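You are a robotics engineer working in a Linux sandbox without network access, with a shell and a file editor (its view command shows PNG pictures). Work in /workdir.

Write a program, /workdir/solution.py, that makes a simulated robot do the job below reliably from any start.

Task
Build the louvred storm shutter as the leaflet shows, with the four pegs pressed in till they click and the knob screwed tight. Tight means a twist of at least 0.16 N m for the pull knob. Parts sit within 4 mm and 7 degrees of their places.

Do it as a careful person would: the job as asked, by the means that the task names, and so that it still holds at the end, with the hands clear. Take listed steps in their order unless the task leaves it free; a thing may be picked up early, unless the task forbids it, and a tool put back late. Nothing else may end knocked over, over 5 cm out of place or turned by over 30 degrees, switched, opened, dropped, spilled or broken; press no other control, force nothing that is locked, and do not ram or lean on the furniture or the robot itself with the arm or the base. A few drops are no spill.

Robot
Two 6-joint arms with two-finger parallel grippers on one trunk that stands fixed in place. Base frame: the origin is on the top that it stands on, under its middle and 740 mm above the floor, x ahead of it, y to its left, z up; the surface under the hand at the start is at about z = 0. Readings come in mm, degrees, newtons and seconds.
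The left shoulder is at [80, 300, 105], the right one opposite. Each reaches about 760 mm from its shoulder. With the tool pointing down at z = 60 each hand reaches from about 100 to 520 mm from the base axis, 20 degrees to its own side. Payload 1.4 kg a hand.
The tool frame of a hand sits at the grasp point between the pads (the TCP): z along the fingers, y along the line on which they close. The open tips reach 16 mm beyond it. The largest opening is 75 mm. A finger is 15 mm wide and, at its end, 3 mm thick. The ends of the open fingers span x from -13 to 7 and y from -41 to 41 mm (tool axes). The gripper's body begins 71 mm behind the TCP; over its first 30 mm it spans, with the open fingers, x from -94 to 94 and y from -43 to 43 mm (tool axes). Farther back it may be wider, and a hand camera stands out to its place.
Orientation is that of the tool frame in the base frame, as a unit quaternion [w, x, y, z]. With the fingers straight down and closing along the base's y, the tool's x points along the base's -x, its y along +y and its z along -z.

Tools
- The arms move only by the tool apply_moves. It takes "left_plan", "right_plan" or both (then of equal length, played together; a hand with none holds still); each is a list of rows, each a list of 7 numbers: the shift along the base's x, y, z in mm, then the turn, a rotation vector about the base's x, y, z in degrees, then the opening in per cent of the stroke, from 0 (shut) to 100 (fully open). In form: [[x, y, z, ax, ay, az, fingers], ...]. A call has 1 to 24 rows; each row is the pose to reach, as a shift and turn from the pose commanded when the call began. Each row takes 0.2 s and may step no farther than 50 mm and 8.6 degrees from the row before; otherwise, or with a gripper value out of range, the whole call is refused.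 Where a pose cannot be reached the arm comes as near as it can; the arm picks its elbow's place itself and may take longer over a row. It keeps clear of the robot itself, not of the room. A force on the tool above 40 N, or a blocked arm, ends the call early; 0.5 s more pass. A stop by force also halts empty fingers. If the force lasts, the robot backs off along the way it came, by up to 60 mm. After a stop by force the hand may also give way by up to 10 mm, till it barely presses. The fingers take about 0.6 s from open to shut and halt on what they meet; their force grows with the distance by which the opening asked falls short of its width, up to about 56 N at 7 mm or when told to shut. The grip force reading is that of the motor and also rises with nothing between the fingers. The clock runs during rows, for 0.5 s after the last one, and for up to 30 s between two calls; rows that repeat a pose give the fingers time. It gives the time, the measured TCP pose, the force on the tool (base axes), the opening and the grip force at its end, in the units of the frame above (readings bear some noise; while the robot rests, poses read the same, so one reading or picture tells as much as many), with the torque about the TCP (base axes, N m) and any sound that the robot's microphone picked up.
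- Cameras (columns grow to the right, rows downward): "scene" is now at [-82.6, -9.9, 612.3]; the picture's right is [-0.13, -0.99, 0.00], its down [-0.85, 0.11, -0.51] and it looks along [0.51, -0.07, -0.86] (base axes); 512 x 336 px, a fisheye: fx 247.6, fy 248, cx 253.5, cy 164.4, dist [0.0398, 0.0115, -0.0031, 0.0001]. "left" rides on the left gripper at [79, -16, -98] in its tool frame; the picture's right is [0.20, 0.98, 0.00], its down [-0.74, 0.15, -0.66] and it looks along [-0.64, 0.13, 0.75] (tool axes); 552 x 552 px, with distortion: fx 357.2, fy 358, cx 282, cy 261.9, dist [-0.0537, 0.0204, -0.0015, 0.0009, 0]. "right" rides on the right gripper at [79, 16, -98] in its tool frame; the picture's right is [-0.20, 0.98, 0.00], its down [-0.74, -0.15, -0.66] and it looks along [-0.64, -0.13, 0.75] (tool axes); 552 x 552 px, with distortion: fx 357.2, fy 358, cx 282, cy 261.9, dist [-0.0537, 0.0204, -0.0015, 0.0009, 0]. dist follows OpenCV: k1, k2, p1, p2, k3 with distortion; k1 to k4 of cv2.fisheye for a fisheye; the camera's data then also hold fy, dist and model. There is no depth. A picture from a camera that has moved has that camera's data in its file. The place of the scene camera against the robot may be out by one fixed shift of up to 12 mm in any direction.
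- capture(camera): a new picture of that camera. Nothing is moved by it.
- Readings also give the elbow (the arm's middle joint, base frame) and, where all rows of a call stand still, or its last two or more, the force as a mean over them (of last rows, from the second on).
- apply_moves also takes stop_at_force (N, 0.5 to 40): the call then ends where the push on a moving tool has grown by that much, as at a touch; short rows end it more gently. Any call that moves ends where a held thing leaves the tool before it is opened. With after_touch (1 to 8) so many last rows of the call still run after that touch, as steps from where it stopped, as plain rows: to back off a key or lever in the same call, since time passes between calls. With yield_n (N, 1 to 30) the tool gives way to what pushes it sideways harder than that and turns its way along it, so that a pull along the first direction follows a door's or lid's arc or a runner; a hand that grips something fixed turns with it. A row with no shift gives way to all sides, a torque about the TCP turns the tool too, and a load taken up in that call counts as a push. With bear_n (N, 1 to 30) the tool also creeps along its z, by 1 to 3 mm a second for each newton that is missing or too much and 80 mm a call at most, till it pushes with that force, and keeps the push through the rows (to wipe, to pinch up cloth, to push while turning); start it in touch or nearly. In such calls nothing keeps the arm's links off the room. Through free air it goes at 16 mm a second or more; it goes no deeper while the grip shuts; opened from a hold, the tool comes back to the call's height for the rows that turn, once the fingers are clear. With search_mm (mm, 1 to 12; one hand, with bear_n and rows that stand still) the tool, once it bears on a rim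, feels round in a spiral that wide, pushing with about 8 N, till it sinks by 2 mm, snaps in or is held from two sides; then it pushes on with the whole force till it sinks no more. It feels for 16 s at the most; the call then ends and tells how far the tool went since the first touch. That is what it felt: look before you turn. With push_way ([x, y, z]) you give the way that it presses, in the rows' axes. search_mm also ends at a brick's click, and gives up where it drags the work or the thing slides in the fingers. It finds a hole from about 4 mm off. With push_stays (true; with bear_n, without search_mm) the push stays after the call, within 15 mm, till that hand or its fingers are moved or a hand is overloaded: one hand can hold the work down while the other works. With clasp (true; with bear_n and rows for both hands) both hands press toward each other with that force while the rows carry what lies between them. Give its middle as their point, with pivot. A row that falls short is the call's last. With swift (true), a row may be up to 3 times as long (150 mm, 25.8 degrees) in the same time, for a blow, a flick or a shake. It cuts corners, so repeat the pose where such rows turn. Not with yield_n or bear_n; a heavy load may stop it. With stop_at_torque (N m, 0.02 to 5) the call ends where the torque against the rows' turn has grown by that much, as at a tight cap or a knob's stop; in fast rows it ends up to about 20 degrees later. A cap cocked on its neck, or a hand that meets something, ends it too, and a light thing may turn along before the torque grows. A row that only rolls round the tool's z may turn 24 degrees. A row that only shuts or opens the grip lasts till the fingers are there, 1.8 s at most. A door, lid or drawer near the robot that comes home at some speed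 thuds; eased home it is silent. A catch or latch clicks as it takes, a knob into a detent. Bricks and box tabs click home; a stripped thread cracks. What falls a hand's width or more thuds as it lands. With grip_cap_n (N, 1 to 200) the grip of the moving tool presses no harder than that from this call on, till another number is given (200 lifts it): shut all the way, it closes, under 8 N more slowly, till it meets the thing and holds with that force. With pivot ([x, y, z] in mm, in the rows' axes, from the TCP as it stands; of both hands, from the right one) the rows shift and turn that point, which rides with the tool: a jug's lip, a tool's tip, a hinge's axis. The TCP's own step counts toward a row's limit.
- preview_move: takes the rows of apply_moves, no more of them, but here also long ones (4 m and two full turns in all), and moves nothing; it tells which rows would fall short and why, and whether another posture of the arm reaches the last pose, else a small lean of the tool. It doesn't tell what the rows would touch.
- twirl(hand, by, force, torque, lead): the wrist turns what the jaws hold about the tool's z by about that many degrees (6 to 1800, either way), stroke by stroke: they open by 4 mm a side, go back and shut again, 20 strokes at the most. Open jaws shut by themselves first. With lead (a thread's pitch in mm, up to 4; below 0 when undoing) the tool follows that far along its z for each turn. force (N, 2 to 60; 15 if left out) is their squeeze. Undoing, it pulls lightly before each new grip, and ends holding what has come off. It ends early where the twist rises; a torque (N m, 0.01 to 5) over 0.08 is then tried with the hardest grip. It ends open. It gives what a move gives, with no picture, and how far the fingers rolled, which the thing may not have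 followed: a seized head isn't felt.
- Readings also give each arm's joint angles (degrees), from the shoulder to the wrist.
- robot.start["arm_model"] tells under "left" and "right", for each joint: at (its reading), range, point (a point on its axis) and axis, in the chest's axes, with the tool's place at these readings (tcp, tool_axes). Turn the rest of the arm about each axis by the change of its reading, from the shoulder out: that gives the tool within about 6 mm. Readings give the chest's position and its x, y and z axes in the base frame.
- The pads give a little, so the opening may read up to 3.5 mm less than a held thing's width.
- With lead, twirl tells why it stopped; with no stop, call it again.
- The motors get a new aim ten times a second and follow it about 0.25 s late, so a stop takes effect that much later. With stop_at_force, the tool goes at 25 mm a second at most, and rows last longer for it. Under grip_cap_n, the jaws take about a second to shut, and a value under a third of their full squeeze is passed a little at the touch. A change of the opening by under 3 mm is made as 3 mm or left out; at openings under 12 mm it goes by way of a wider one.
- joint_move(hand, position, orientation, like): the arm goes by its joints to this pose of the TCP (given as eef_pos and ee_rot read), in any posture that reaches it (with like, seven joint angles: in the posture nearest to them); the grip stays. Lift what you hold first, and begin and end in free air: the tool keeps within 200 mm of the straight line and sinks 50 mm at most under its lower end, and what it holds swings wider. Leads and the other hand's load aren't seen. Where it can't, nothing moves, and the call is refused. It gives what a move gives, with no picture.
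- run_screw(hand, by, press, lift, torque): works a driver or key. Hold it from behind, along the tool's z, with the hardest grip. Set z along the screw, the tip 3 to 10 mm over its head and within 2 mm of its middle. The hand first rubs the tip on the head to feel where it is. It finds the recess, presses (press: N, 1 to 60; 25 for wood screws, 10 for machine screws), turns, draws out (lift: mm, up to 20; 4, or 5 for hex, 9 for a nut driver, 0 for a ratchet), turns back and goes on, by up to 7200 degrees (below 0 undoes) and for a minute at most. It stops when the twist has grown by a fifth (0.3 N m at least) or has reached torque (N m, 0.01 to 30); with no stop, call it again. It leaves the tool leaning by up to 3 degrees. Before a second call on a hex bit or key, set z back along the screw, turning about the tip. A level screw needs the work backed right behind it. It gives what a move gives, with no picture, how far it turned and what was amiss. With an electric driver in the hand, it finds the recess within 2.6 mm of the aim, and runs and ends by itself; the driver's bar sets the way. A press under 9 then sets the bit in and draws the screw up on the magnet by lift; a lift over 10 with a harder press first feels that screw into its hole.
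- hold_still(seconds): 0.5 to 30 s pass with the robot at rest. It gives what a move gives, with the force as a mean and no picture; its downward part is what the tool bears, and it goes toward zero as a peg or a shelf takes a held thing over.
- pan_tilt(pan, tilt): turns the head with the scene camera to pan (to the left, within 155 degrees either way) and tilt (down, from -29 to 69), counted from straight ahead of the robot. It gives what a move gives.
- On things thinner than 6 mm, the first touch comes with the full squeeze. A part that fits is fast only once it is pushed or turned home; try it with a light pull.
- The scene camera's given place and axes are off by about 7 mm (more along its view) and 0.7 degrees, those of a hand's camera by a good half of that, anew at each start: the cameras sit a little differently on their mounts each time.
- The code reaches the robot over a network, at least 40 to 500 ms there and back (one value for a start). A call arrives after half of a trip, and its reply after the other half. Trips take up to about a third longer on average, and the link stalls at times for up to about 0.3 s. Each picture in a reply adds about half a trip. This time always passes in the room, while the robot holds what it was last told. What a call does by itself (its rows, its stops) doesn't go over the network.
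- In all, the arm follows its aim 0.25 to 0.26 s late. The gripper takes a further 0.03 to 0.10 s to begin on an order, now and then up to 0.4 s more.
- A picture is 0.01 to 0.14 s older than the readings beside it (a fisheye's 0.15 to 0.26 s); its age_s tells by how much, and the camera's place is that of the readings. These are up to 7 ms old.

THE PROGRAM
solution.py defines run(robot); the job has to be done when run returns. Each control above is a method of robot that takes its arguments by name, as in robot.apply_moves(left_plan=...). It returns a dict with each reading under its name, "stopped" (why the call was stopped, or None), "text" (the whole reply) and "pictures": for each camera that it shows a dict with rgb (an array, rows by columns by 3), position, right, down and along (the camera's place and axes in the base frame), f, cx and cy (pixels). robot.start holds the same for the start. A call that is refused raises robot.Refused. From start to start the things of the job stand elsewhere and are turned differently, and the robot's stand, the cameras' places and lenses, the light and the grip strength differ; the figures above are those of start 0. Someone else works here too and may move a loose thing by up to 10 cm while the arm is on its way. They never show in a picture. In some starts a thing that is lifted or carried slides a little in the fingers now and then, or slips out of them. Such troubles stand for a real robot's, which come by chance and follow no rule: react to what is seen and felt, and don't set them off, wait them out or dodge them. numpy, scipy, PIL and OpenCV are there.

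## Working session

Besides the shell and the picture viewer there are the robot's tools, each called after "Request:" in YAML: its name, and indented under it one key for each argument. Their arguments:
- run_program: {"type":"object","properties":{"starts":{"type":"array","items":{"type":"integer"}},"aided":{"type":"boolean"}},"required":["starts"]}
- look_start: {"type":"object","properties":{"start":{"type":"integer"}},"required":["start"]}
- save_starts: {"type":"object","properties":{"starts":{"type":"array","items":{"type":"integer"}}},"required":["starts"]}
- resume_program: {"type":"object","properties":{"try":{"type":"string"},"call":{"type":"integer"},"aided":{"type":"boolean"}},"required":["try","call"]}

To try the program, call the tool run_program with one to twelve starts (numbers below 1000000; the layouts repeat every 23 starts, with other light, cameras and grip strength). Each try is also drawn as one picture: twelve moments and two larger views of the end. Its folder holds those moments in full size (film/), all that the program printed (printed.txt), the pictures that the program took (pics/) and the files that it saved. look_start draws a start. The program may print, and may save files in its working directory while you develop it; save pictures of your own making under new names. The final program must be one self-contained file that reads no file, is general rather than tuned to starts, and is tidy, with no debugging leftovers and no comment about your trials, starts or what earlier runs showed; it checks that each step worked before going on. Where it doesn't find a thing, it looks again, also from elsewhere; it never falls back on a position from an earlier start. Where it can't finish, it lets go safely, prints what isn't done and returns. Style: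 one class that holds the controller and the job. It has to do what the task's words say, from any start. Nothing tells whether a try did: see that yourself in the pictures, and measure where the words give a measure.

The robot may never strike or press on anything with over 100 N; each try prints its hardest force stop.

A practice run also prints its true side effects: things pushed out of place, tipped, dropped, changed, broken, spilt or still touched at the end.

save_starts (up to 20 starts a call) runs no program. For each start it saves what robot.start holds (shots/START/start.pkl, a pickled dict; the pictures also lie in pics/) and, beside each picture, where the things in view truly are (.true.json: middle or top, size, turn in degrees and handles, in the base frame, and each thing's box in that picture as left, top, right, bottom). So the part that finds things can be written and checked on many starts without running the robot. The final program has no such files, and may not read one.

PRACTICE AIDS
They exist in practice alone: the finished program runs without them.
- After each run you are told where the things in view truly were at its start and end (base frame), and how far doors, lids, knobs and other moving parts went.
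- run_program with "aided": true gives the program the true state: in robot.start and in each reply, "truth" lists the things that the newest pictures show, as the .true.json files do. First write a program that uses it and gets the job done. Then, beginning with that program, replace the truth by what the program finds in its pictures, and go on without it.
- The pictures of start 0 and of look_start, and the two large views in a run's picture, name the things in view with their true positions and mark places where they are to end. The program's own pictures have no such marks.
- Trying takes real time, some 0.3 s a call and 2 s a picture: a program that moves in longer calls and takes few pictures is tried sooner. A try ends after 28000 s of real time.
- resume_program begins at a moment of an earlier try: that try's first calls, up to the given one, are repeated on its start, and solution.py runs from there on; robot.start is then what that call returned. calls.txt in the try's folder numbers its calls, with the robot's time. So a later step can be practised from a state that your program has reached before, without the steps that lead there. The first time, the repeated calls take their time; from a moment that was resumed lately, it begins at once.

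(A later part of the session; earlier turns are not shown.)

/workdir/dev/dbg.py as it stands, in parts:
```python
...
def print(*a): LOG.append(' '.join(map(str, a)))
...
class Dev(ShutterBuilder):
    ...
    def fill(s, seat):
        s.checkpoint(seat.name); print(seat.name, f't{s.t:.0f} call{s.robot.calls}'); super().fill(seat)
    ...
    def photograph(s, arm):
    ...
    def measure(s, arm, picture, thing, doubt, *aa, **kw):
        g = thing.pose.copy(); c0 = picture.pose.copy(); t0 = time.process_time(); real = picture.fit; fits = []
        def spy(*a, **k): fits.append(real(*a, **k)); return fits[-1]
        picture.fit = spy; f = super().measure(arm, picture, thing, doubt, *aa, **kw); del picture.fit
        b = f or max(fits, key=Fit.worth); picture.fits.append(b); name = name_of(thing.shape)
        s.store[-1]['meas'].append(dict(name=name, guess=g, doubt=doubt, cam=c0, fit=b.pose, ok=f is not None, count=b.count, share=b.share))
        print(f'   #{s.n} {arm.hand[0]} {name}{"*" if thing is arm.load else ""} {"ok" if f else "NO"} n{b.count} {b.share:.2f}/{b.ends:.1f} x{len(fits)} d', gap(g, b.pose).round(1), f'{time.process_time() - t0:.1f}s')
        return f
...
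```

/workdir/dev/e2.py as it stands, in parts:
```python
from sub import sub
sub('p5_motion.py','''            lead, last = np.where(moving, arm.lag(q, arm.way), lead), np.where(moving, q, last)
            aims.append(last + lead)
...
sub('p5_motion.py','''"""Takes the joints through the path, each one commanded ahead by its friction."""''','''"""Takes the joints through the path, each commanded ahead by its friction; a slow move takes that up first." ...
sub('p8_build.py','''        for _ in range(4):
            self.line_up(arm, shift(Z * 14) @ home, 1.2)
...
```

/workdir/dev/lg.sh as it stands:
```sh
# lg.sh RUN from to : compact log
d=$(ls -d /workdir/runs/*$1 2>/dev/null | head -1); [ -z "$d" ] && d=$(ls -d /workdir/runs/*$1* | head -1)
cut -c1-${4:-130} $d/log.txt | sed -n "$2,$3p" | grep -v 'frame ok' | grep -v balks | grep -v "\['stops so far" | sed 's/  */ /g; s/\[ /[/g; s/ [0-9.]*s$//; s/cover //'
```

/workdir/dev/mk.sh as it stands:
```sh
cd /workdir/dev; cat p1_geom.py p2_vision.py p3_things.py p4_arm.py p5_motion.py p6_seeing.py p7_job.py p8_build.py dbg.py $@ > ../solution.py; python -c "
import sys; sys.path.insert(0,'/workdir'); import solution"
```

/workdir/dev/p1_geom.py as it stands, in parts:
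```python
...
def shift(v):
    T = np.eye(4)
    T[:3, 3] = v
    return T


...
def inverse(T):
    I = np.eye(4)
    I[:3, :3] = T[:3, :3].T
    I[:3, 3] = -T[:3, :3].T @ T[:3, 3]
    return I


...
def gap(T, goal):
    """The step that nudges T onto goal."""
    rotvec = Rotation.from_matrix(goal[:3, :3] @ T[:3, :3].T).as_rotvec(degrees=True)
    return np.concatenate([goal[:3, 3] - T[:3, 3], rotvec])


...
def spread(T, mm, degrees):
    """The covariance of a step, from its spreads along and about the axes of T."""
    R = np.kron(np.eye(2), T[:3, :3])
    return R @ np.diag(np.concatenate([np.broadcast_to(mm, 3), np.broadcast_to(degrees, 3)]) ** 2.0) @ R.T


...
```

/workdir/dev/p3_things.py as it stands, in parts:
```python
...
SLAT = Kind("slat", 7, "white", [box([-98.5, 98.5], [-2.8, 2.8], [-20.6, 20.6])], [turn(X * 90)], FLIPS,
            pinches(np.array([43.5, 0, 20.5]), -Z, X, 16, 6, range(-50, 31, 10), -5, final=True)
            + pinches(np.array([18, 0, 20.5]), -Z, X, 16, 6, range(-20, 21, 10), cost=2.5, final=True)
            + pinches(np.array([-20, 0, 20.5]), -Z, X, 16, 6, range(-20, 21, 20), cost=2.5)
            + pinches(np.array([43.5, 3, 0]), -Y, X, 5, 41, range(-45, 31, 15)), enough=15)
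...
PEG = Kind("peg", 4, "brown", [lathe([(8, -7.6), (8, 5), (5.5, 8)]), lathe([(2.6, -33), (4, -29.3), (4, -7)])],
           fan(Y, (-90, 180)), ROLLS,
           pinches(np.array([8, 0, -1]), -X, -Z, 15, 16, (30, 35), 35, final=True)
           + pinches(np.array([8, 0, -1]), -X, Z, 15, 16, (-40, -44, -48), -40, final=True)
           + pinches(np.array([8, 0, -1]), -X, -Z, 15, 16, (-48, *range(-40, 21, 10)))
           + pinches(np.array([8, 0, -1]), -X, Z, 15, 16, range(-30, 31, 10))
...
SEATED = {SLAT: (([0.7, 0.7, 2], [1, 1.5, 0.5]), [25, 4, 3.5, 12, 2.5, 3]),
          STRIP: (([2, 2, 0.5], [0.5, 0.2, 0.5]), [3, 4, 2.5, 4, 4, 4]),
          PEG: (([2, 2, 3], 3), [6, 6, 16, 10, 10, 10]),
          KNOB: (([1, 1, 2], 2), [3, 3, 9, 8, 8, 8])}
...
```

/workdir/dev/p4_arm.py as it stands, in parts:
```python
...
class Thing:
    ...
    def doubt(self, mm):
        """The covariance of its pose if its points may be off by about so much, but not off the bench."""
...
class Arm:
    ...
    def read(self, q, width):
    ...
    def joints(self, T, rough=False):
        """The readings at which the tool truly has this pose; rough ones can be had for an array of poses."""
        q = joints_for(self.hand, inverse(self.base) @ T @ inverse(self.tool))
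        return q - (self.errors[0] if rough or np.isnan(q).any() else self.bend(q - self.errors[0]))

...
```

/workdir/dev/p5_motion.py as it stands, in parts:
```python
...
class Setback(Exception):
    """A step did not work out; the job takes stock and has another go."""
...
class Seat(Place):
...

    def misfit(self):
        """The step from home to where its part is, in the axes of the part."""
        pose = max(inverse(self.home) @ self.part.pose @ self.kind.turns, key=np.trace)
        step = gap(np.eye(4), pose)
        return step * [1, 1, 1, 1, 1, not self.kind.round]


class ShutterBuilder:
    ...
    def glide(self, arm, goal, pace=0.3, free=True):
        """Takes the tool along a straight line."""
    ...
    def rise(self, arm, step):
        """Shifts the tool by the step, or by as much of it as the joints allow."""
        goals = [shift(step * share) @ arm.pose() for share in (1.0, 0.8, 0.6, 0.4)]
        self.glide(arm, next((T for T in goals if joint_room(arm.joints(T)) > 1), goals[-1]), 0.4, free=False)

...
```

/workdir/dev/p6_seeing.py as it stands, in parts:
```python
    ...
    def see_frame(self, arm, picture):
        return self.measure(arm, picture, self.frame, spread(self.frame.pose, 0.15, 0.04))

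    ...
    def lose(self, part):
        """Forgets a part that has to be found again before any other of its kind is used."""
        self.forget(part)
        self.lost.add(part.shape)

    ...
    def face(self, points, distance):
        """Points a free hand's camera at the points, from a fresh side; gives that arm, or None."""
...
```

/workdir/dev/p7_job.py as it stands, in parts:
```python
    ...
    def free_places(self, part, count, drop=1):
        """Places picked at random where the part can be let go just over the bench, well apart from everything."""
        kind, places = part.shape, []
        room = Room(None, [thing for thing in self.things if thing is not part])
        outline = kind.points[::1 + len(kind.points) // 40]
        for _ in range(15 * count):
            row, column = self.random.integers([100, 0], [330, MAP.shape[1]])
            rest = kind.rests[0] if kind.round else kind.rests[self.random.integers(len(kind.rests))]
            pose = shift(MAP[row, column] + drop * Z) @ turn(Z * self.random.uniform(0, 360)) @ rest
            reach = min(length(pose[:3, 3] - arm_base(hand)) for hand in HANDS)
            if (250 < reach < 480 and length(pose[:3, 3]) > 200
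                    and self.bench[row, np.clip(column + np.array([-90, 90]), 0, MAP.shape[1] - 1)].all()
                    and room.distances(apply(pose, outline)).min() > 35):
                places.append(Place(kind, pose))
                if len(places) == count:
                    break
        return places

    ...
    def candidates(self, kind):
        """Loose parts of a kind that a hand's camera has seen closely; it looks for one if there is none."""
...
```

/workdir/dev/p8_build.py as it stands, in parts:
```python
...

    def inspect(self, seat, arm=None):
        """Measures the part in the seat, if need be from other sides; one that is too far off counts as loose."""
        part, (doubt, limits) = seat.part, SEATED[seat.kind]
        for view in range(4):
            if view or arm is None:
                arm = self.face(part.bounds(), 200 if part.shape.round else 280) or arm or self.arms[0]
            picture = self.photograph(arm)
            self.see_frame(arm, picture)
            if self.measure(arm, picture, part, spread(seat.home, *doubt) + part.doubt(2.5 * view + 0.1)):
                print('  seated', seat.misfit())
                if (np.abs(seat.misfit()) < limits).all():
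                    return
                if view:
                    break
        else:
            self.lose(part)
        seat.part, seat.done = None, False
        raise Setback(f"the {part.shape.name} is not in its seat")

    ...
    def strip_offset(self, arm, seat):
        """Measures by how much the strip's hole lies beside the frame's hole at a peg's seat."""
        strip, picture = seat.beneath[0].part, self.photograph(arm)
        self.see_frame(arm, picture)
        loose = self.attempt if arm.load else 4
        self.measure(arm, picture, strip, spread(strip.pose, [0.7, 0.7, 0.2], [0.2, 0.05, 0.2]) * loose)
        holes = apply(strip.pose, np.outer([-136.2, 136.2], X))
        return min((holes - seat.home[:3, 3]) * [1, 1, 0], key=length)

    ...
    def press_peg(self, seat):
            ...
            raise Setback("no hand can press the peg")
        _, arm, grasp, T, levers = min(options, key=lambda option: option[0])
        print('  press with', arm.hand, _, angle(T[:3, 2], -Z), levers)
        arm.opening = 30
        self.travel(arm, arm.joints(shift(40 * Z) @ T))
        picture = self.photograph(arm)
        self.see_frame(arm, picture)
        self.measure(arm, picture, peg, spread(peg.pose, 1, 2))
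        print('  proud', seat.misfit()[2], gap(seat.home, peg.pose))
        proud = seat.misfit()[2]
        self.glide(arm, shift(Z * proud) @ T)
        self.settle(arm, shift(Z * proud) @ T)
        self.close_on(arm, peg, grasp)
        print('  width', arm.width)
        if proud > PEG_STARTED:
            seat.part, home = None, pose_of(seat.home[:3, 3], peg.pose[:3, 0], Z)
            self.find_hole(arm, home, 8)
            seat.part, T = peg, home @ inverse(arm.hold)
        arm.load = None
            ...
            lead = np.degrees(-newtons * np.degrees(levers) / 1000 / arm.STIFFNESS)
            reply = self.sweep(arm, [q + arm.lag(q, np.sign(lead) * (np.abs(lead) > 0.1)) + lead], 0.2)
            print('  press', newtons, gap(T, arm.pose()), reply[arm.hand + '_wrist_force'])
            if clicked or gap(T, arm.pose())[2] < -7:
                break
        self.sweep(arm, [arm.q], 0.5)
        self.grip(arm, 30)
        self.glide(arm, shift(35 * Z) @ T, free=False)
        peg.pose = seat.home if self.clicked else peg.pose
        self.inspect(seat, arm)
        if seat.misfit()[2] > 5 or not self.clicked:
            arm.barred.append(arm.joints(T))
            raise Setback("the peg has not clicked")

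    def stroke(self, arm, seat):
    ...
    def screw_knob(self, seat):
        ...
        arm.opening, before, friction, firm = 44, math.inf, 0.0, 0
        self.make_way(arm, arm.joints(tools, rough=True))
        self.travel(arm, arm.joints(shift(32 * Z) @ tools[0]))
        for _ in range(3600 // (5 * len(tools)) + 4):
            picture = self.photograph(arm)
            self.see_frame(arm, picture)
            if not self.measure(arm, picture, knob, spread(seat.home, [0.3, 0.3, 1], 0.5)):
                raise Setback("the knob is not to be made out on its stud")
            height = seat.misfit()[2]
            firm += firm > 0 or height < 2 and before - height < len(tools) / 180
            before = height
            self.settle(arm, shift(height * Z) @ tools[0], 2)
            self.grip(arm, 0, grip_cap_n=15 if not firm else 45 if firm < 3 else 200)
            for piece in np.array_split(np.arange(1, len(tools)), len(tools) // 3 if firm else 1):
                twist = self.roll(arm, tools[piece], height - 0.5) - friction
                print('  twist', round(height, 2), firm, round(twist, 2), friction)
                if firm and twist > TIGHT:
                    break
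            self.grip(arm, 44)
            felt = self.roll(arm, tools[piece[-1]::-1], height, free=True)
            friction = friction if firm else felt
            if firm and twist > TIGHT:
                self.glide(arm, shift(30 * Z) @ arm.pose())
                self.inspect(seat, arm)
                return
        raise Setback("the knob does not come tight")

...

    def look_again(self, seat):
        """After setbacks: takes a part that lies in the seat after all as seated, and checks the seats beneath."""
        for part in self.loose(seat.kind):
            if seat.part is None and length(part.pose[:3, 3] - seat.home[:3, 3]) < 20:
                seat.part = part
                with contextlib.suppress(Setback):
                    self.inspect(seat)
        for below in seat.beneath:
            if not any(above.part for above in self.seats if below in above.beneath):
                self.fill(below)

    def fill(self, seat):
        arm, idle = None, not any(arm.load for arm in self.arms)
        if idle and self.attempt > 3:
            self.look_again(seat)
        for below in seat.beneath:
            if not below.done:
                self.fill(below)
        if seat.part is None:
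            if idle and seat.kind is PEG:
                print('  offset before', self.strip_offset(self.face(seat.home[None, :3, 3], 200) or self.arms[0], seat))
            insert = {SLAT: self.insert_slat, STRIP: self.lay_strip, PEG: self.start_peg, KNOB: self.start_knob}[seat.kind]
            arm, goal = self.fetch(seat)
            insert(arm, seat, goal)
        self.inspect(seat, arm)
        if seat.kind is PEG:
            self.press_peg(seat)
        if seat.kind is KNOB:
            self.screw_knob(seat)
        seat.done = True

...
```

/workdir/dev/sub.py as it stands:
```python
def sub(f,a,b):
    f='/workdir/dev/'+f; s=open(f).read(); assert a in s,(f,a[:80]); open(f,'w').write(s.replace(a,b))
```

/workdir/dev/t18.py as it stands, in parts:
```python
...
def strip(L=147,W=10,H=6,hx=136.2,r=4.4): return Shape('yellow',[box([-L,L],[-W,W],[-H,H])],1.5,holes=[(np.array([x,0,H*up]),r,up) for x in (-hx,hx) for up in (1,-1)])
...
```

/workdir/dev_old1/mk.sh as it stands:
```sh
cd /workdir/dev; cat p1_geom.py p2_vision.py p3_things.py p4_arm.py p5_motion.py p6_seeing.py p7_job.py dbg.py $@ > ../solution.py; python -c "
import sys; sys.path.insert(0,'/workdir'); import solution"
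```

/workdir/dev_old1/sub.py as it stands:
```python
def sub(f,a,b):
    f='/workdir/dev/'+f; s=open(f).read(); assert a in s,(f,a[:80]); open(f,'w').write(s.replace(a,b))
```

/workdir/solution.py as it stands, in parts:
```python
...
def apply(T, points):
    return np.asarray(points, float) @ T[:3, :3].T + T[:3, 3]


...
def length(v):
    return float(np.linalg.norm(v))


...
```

```bash
cd /workdir/dev; sh lg.sh 040_start79 1 200 120 | grep -v ' miss \|peg\* ok\|look_at'
```

```text
peg 3 t1323 call791
 #158 l strip ok n99 0.96/1.0 x1 d [-0.1 0.3 0. 0. -0. 0.1]
 offset before [0.55 -0.68 -0. ]
 plan @[209. -4.]>L16>@[124. 682.]>L4>@[216. 394.] t1327
 #159 l peg ok n83 0.94/1.0 x1 d [0.8 -0.7 -0.3 -1.2 -0.7 1. ]
 #160 l peg ok n71 0.82/0.8 x1 d [-0.8 -0.4 0.2 -0.1 0.2 -0.2]
 plan @[210. -6.]>Lh>@[454. 458.]>L4>@[216. 394.] t1363
 #163 l peg ok n87 0.99/1.0 x1 d [1.4 -1.6 -0.1 -7.5 3.7 -0.8]
 plan @[455. 458.]>L4>@[216. 394.] t1386
 #164 l peg ok n46 0.87/0.9 x1 d [1.1 -1.9 -0.1 -2.1 2.6 0.4]
 #165 l peg ok n43 0.91/0.8 x1 d [0.2 -0.2 -0.5 -0.1 0.2 0.2]
 plan @[438. 467.]>Lh>@[216. 394.] t1403
 #169 l strip ok n27 0.96/0.0 x1 d [-0.6 -0. 0. -0. -0. 0. ]
 offset [-0.09 -0.7 -0. ]
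 lowered [-0.52 0.81 0.75 0.13 0.48 0.08]
 lowered [-0.22 -0.14 -0.01 -0.04 -0.09 -0.15]
 #172 l peg NO n14 0.32/0.2 x4 d [0.1 -0.9 -0.5 0.1 -0. -0. ]
 #173 l peg ok n18 0.60/0.8 x6 d [0.6 -2.2 -0.4 0.3 0.1 -0.3]
 seated [0.55 -2.22 9.65 0.28 0.05 -0. ]
 press with left 2.0043182425121384 0.0 [0. -2.85 -3.99 0.35 -0.07 -0.01]
 #174 l peg NO n15 0.30/0.4 x2 d [0.1 0.2 0. -0.2 -0.2 -0.1]
 proud 9.647507563624842 [0.57 -2.22 9.65 0.18 0.26 -90.34]
 width 14.4
 press 4 [-0.93 -0.67 5.52 -0.39 0.51 0.28] [-0.7, -0.9, 4.1]
 press 7 [-1.24 0.09 0.74 -0.26 0.48 0.48] [-0.8, -0.3, 6.9]
 press 10 [-1.43 -0.36 -1.44 -0.18 0.54 0.28] [-0.6, -0.2, 11.2]
 press 13 [-1.6 -0.49 -4.99 -0.13 0.45 0.28] [-0.4, 1.0, 14.1]
 TEXT 1481.8 ['heard: snap']
 press 16 [-1.82 -0.29 -5.44 -0.04 0.51 0.28] [0.8, 1.7, 21.0]
 press 19 [-3.05 -0.34 -6.59 -0.15 0.67 0.38] [0.5, 0.3, 23.5]
 #175 l peg ok n28 0.85/0.8 x1 d [-0.3 -0.2 -1.7 0.1 -0.3 -0.2]
 seated [-0.28 -0.17 -1.68 0.05 -0.32 -0. ]
peg 4 t1488 call1030
 #176 l strip ok n73 0.79/1.0 x2 d [0.7 -0.5 0.1 -0. 0. -0. ]
 offset before [3.57 -1.14 -0. ]
 plan @[481. 142.]>L9>@[488. 220.]>L1>@[219. 122.] t1492
 #177 l peg ok n99 0.82/0.8 x1 d [-0.1 -0.4 -0.1 -4.6 -2. -0.3]
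 #178 l peg ok n91 0.76/0.8 x3 d [-0.8 -0.5 -0.5 0.3 0.1 -0.3]
 plan @[477. 139.]>Lh>@[482. 348.]>L0>@[219. 122.] t1519
 #181 l peg ok n85 0.72/0.8 x7 d [5.1 1. 0.1 -1.2 4. -2.8]
 plan @[487. 350.]>L0>@[219. 122.] t1538
 #182 l peg ok n58 0.73/0.7 x7 d [0.9 -1.5 -0. 0.8 -0.1 -1.5]
 #183 l peg ok n53 0.62/0.7 x3 d [0.5 -0.5 0.1 0.1 -0.2 -0. ]
 plan @[487. 361.]>Lh>@[219. 122.] t1561
 #187 l strip ok n81 1.00/1.0 x1 d [-0.4 -0.4 -0.1 0. -0.1 -0.1]
 offset [3.07 -1.52 -0. ]
 lowered [0.8 0.57 -0.17 0.37 -0.13 0.12]
 lowered [-0.95 0.73 0.14 0.2 0.1 0.13]
 #190 l peg ok n48 0.76/0.8 x5 d [0.9 -0. 3.7 -0.1 -0.2 -0.3]
 seated [0.87 -0.05 13.67 -0.09 -0.23 -0. ]
 press with left 1.8539723116810065 0.0 [0. -4.27 -3.97 0.35 -0.05 -0. ]
 #191 l peg NO n22 0.42/0.6 x2 d [-0.2 -0.4 -0.1 0.1 -0.1 -0. ]
 proud 13.67164416737107 [0.87 -0.04 13.67 -0.35 0.09 164.74]
 width 14.4
 lowered [-0.59 0.53 2.73 -0.12 -0.07 0. ]
 #192 l peg* NO n14 0.67/0.7 x4 d [-0.6 0.7 -0.6 -0. -0. 0. ]
 in hole 8 [-1.37 1.71 9.42 0.42 -3.2 0.02]
 press 4 [-0.42 1.9 3.86 0.72 -1.28 0.34] [-2.9, 2.2, 4.4]
 press 7 [-0.11 1.65 2.99 0.7 -1.29 0.24] [-1.6, -0.9, 10.4]
 press 10 [-0.41 2.03 1.91 0.92 -1.11 0.24] [-1.7, -1.5, 13.3]
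 press 13 [-0.36 1.66 0.65 0.91 -0.98 0.14] [-1.5, 0.0, 15.8]
 TEXT 1638.9 ['heard: snap']
 press 16 [-0.07 1.34 -3.05 1.15 -0.52 0.05] [0.7, -2.0, 18.9]
 press 19 [-1.08 2.51 -4.47 1.38 -0.34 0.15] [0.4, -2.8, 23.6]
 #193 l peg ok n31 0.72/0.8 x5 d [-0.5 0.7 -1.7 0. -0.5 0.1]
 seated [-0.45 0.69 -1.72 0.03 -0.5 0. ]
END t 1645.5
```

```bash
cd /workdir/dev; cat > e.py <<'E'
from sub import sub
import re
s = open('p8_build.py').read()
a, b = s.index('    def look_again'), s.index('            insert = {SLAT')
s = s[:a] + '''    def fill(self, seat):
        """Does one step of the leaflet, from whatever state an earlier attempt at it has left."""
        arm, idle = None, not any(arm.load for arm in self.arms)
        for below in seat.beneath:
            covered = any(above.part for above in self.seats if below in above.beneath)
            if not below.done or idle and self.attempt > 3 and not covered:
                self.fill(below)
        if idle and seat.part is None:
            if seat.kind is PEG:
                print('  offset before', self.strip_offset(self.face(seat.home[None, :3, 3], 200) or self.arms[0], seat))
            seat.part = next(filter(seat.holds, self.candidates(seat.kind)), None)
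        if seat.part is None:
''' + s[b:]
open('p8_build.py', 'w').write(s)
sub('p5_motion.py', '''    def misfit(self):
        """The step from home to where its part is, in the axes of the part."""
        pose = max(inverse(self.home) @ self.part.pose @ self.kind.turns, key=np.trace)
        step = gap(np.eye(4), pose)
        return step * [1, 1, 1, 1, 1, not self.kind.round]
''', '''    def misfit(self, part):
        """The step from home to where the part is, in the axes of the part."""
        pose = max(inverse(self.home) @ part.pose @ self.kind.turns, key=np.trace)
        return gap(np.eye(4), pose) * [1, 1, 1, 1, 1, not self.kind.round]

    def holds(self, part):
        return (np.abs(self.misfit(part)) < SEATED[self.kind][1]).all()
''')
sub('p8_build.py', "part, (doubt, limits) = seat.part, SEATED[seat.kind]", "part, doubt = seat.part, SEATED[seat.kind][0]")
sub('p8_build.py', """                print('  seated', seat.misfit())
                if (np.abs(seat.misfit()) < limits).all():
""", """                print('  seated', seat.misfit(part))
                if seat.holds(part):
""")
sub('p8_build.py', """        print('  proud', seat.misfit()[2], gap(seat.home, peg.pose))
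        proud = seat.misfit()[2]
""", """        proud = seat.misfit(peg)[2]
        print('  proud', proud, gap(seat.home, peg.pose))
""")
sub('p8_build.py', """        peg.pose = seat.home if self.clicked else peg.pose
        self.inspect(seat, arm)
        if seat.misfit()[2] > 5 or not self.clicked:
            arm.barred.append(arm.joints(T))
            raise Setback("the peg has not clicked")
""", """        if not self.clicked and (self.fussy or proud > 1):
            arm.barred.append(arm.joints(T))
            raise Setback("the peg has not clicked")
        peg.pose = seat.home
        self.inspect(seat, arm)
        if seat.misfit(peg)[2] > 3.5:
            raise Setback("the peg stands proud")
""")
sub('p8_build.py', "height = seat.misfit()[2]", "height = seat.misfit(knob)[2]")
E
python e.py; grep -n "misfit" p*.py dbg.py x1[0-9].py; sed -n '/def press_peg/,/def stroke/p' p8_build.py
```

```text
p5_motion.py:38:    def misfit(self, part):
p5_motion.py:44:        return (np.abs(self.misfit(part)) < SEATED[self.kind][1]).all()
p8_build.py:52:                print('  seated', seat.misfit(part))
p8_build.py:184:        proud = seat.misfit(peg)[2]
p8_build.py:211:        if seat.misfit(peg)[2] > 3.5:
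p8_build.py:270:            height = seat.misfit(knob)[2]
    def press_peg(self, seat):
        """Takes the peg's head from above and presses it straight down, harder and harder till it clicks."""
        peg, options = seat.part, []
        for arm in self.arms:
            room = self.room(arm, [peg])
            for roll, grasp in itertools.product(ROLLS, PEG_PRESSES):
                T = seat.home @ roll @ grasp.pose
                effort = self.effort(arm, room, T, [35 * Z], 30)
                if effort < math.inf:
                    levers = (carried(seat.home[:3, 3] - T[:3, 3]) @ jacobian(arm.hand, arm.joints(T)))[2]
                    effort += 2 * np.abs(levers[3:]).sum() + angle(T[:3, 2], -Z) / 10
                    options.append((effort, arm, grasp, T, levers))
        if not options:
            raise Setback("no hand can press the peg")
        _, arm, grasp, T, levers = min(options, key=lambda option: option[0])
        print('  press with', arm.hand, _, angle(T[:3, 2], -Z), levers)
        arm.opening = 30
        self.travel(arm, arm.joints(shift(40 * Z) @ T))
        picture = self.photograph(arm)
        self.see_frame(arm, picture)
        self.measure(arm, picture, peg, spread(peg.pose, 1, 2))
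        proud = seat.misfit(peg)[2]
        print('  proud', proud, gap(seat.home, peg.pose))
        self.glide(arm, shift(Z * proud) @ T)
        self.settle(arm, shift(Z * proud) @ T)
        self.close_on(arm, peg, grasp)
        print('  width', arm.width)
        if proud > PEG_STARTED:
            seat.part, home = None, pose_of(seat.home[:3, 3], peg.pose[:3, 0], Z)
            self.find_hole(arm, home, 8)
            seat.part, T = peg, home @ inverse(arm.hold)
        arm.load = None
        for newtons in range(4, 29, 3):
            height, clicked = gap(T, arm.pose())[2], self.clicked
            q = arm.joints(shift(Z * (height - 1)) @ T)
            lead = np.degrees(-newtons * np.degrees(levers) / 1000 / arm.STIFFNESS)
            reply = self.sweep(arm, [q + arm.lag(q, np.sign(lead) * (np.abs(lead) > 0.1)) + lead], 0.2)
            print('  press', newtons, gap(T, arm.pose()), reply[arm.hand + '_wrist_force'])
            if clicked or gap(T, arm.pose())[2] < -7:
                break
        self.sweep(arm, [arm.q], 0.5)
        self.grip(arm, 30)
        self.glide(arm, shift(35 * Z) @ T, free=False)
        if not self.clicked and (self.fussy or proud > 1):
            arm.barred.append(arm.joints(T))
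            raise Setback("the peg has not clicked")
        peg.pose = seat.home
        self.inspect(seat, arm)
        if seat.misfit(peg)[2] > 3.5:
            raise Setback("the peg stands proud")

    def stroke(self, arm, seat):
```

```bash
cd /workdir/dev; cat > e.py <<'E'
from sub import sub
sub('p8_build.py', '''    def inspect(self, seat, arm=None):
        """Measures the part in the seat, if need be from other sides; one that is too far off counts as loose."""
''', '''    def gauge(self, arm, part, doubt):
        """Measures a part against the frame; gives whether it was made out."""
        picture = self.photograph(arm)
        self.see_frame(arm, picture)
        return self.measure(arm, picture, part, doubt) is not None

    def inspect(self, seat, arm=None):
        """Measures the part in the seat, if need be from other sides; one that is too far off counts as loose.

        A peg that is not to be made out is left for the fingers to find.
        """
''')
sub('p8_build.py', '''            picture = self.photograph(arm)
            self.see_frame(arm, picture)
            if self.measure(arm, picture, part, spread(seat.home, *doubt) + part.doubt(2.5 * view + 0.1)):
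''', '''            if self.gauge(arm, part, spread(seat.home, *doubt) + part.doubt(2.5 * view + 0.1)):
''')
sub('p8_build.py', '''        else:
            self.lose(part)
        seat.part, seat.done''', '''        else:
            if seat.kind is PEG and part.sure:
                return
            self.lose(part)
        seat.part, seat.done''')
sub('p8_build.py', '''        strip, picture = seat.beneath[0].part, self.photograph(arm)
        self.see_frame(arm, picture)
        loose = self.attempt if arm.load else 4
        self.measure(arm, picture, strip, spread(strip.pose, [0.7, 0.7, 0.2], [0.2, 0.05, 0.2]) * loose)
''', '''        strip, loose = seat.beneath[0].part, self.attempt if arm.load else 4
        self.gauge(arm, strip, spread(strip.pose, [0.7, 0.7, 0.2], [0.2, 0.05, 0.2]) * loose)
''')
sub('p8_build.py', '''        picture = self.photograph(arm)
        self.see_frame(arm, picture)
        self.measure(arm, picture, peg, spread(peg.pose, 1, 2))
        proud =''', '''        self.gauge(arm, peg, spread(peg.pose, 1, 2))
        proud =''')
sub('p8_build.py', '''        self.inspect(seat, arm)
        if seat.misfit(peg)[2] > 3.5:
            raise Setback("the peg stands proud")
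''', '''        if self.gauge(arm, peg, spread(peg.pose, [1, 1, 3], 1)) and seat.misfit(peg)[2] > 3.5 and self.fussy:
            raise Setback("the peg stands proud")
        print('  seated', seat.misfit(peg))
''')
sub('p8_build.py', '''            picture = self.photograph(arm)
            self.see_frame(arm, picture)
            if not self.measure(arm, picture, knob, spread(seat.home, [0.3, 0.3, 1], 0.5)):
''', '''            if not self.gauge(arm, knob, spread(seat.home, [0.3, 0.3, 1], 0.5)):
''')
sub('p8_build.py', '''                self.glide(arm, shift(30 * Z) @ arm.pose())
                self.inspect(seat, arm)
                return
''', '''                self.rise(arm, 30 * Z)
                return
''')
E
python e.py; sh mk.sh
```

```text
(no output)
```

```bash
cd /workdir/dev; cat > e.py <<'E'
from sub import sub
sub('p7_job.py', """            if (250 < reach < 480 and length(pose[:3, 3]) > 200
""", """            if (250 < reach < 480 and length(pose[:3, 3]) > 200 and apply(pose, outline)[:, 0].max() < 620
""")
E
python e.py; sh mk.sh; python -m pyflakes ../solution.py 2>/dev/null | head
```

```text
(no output)
```

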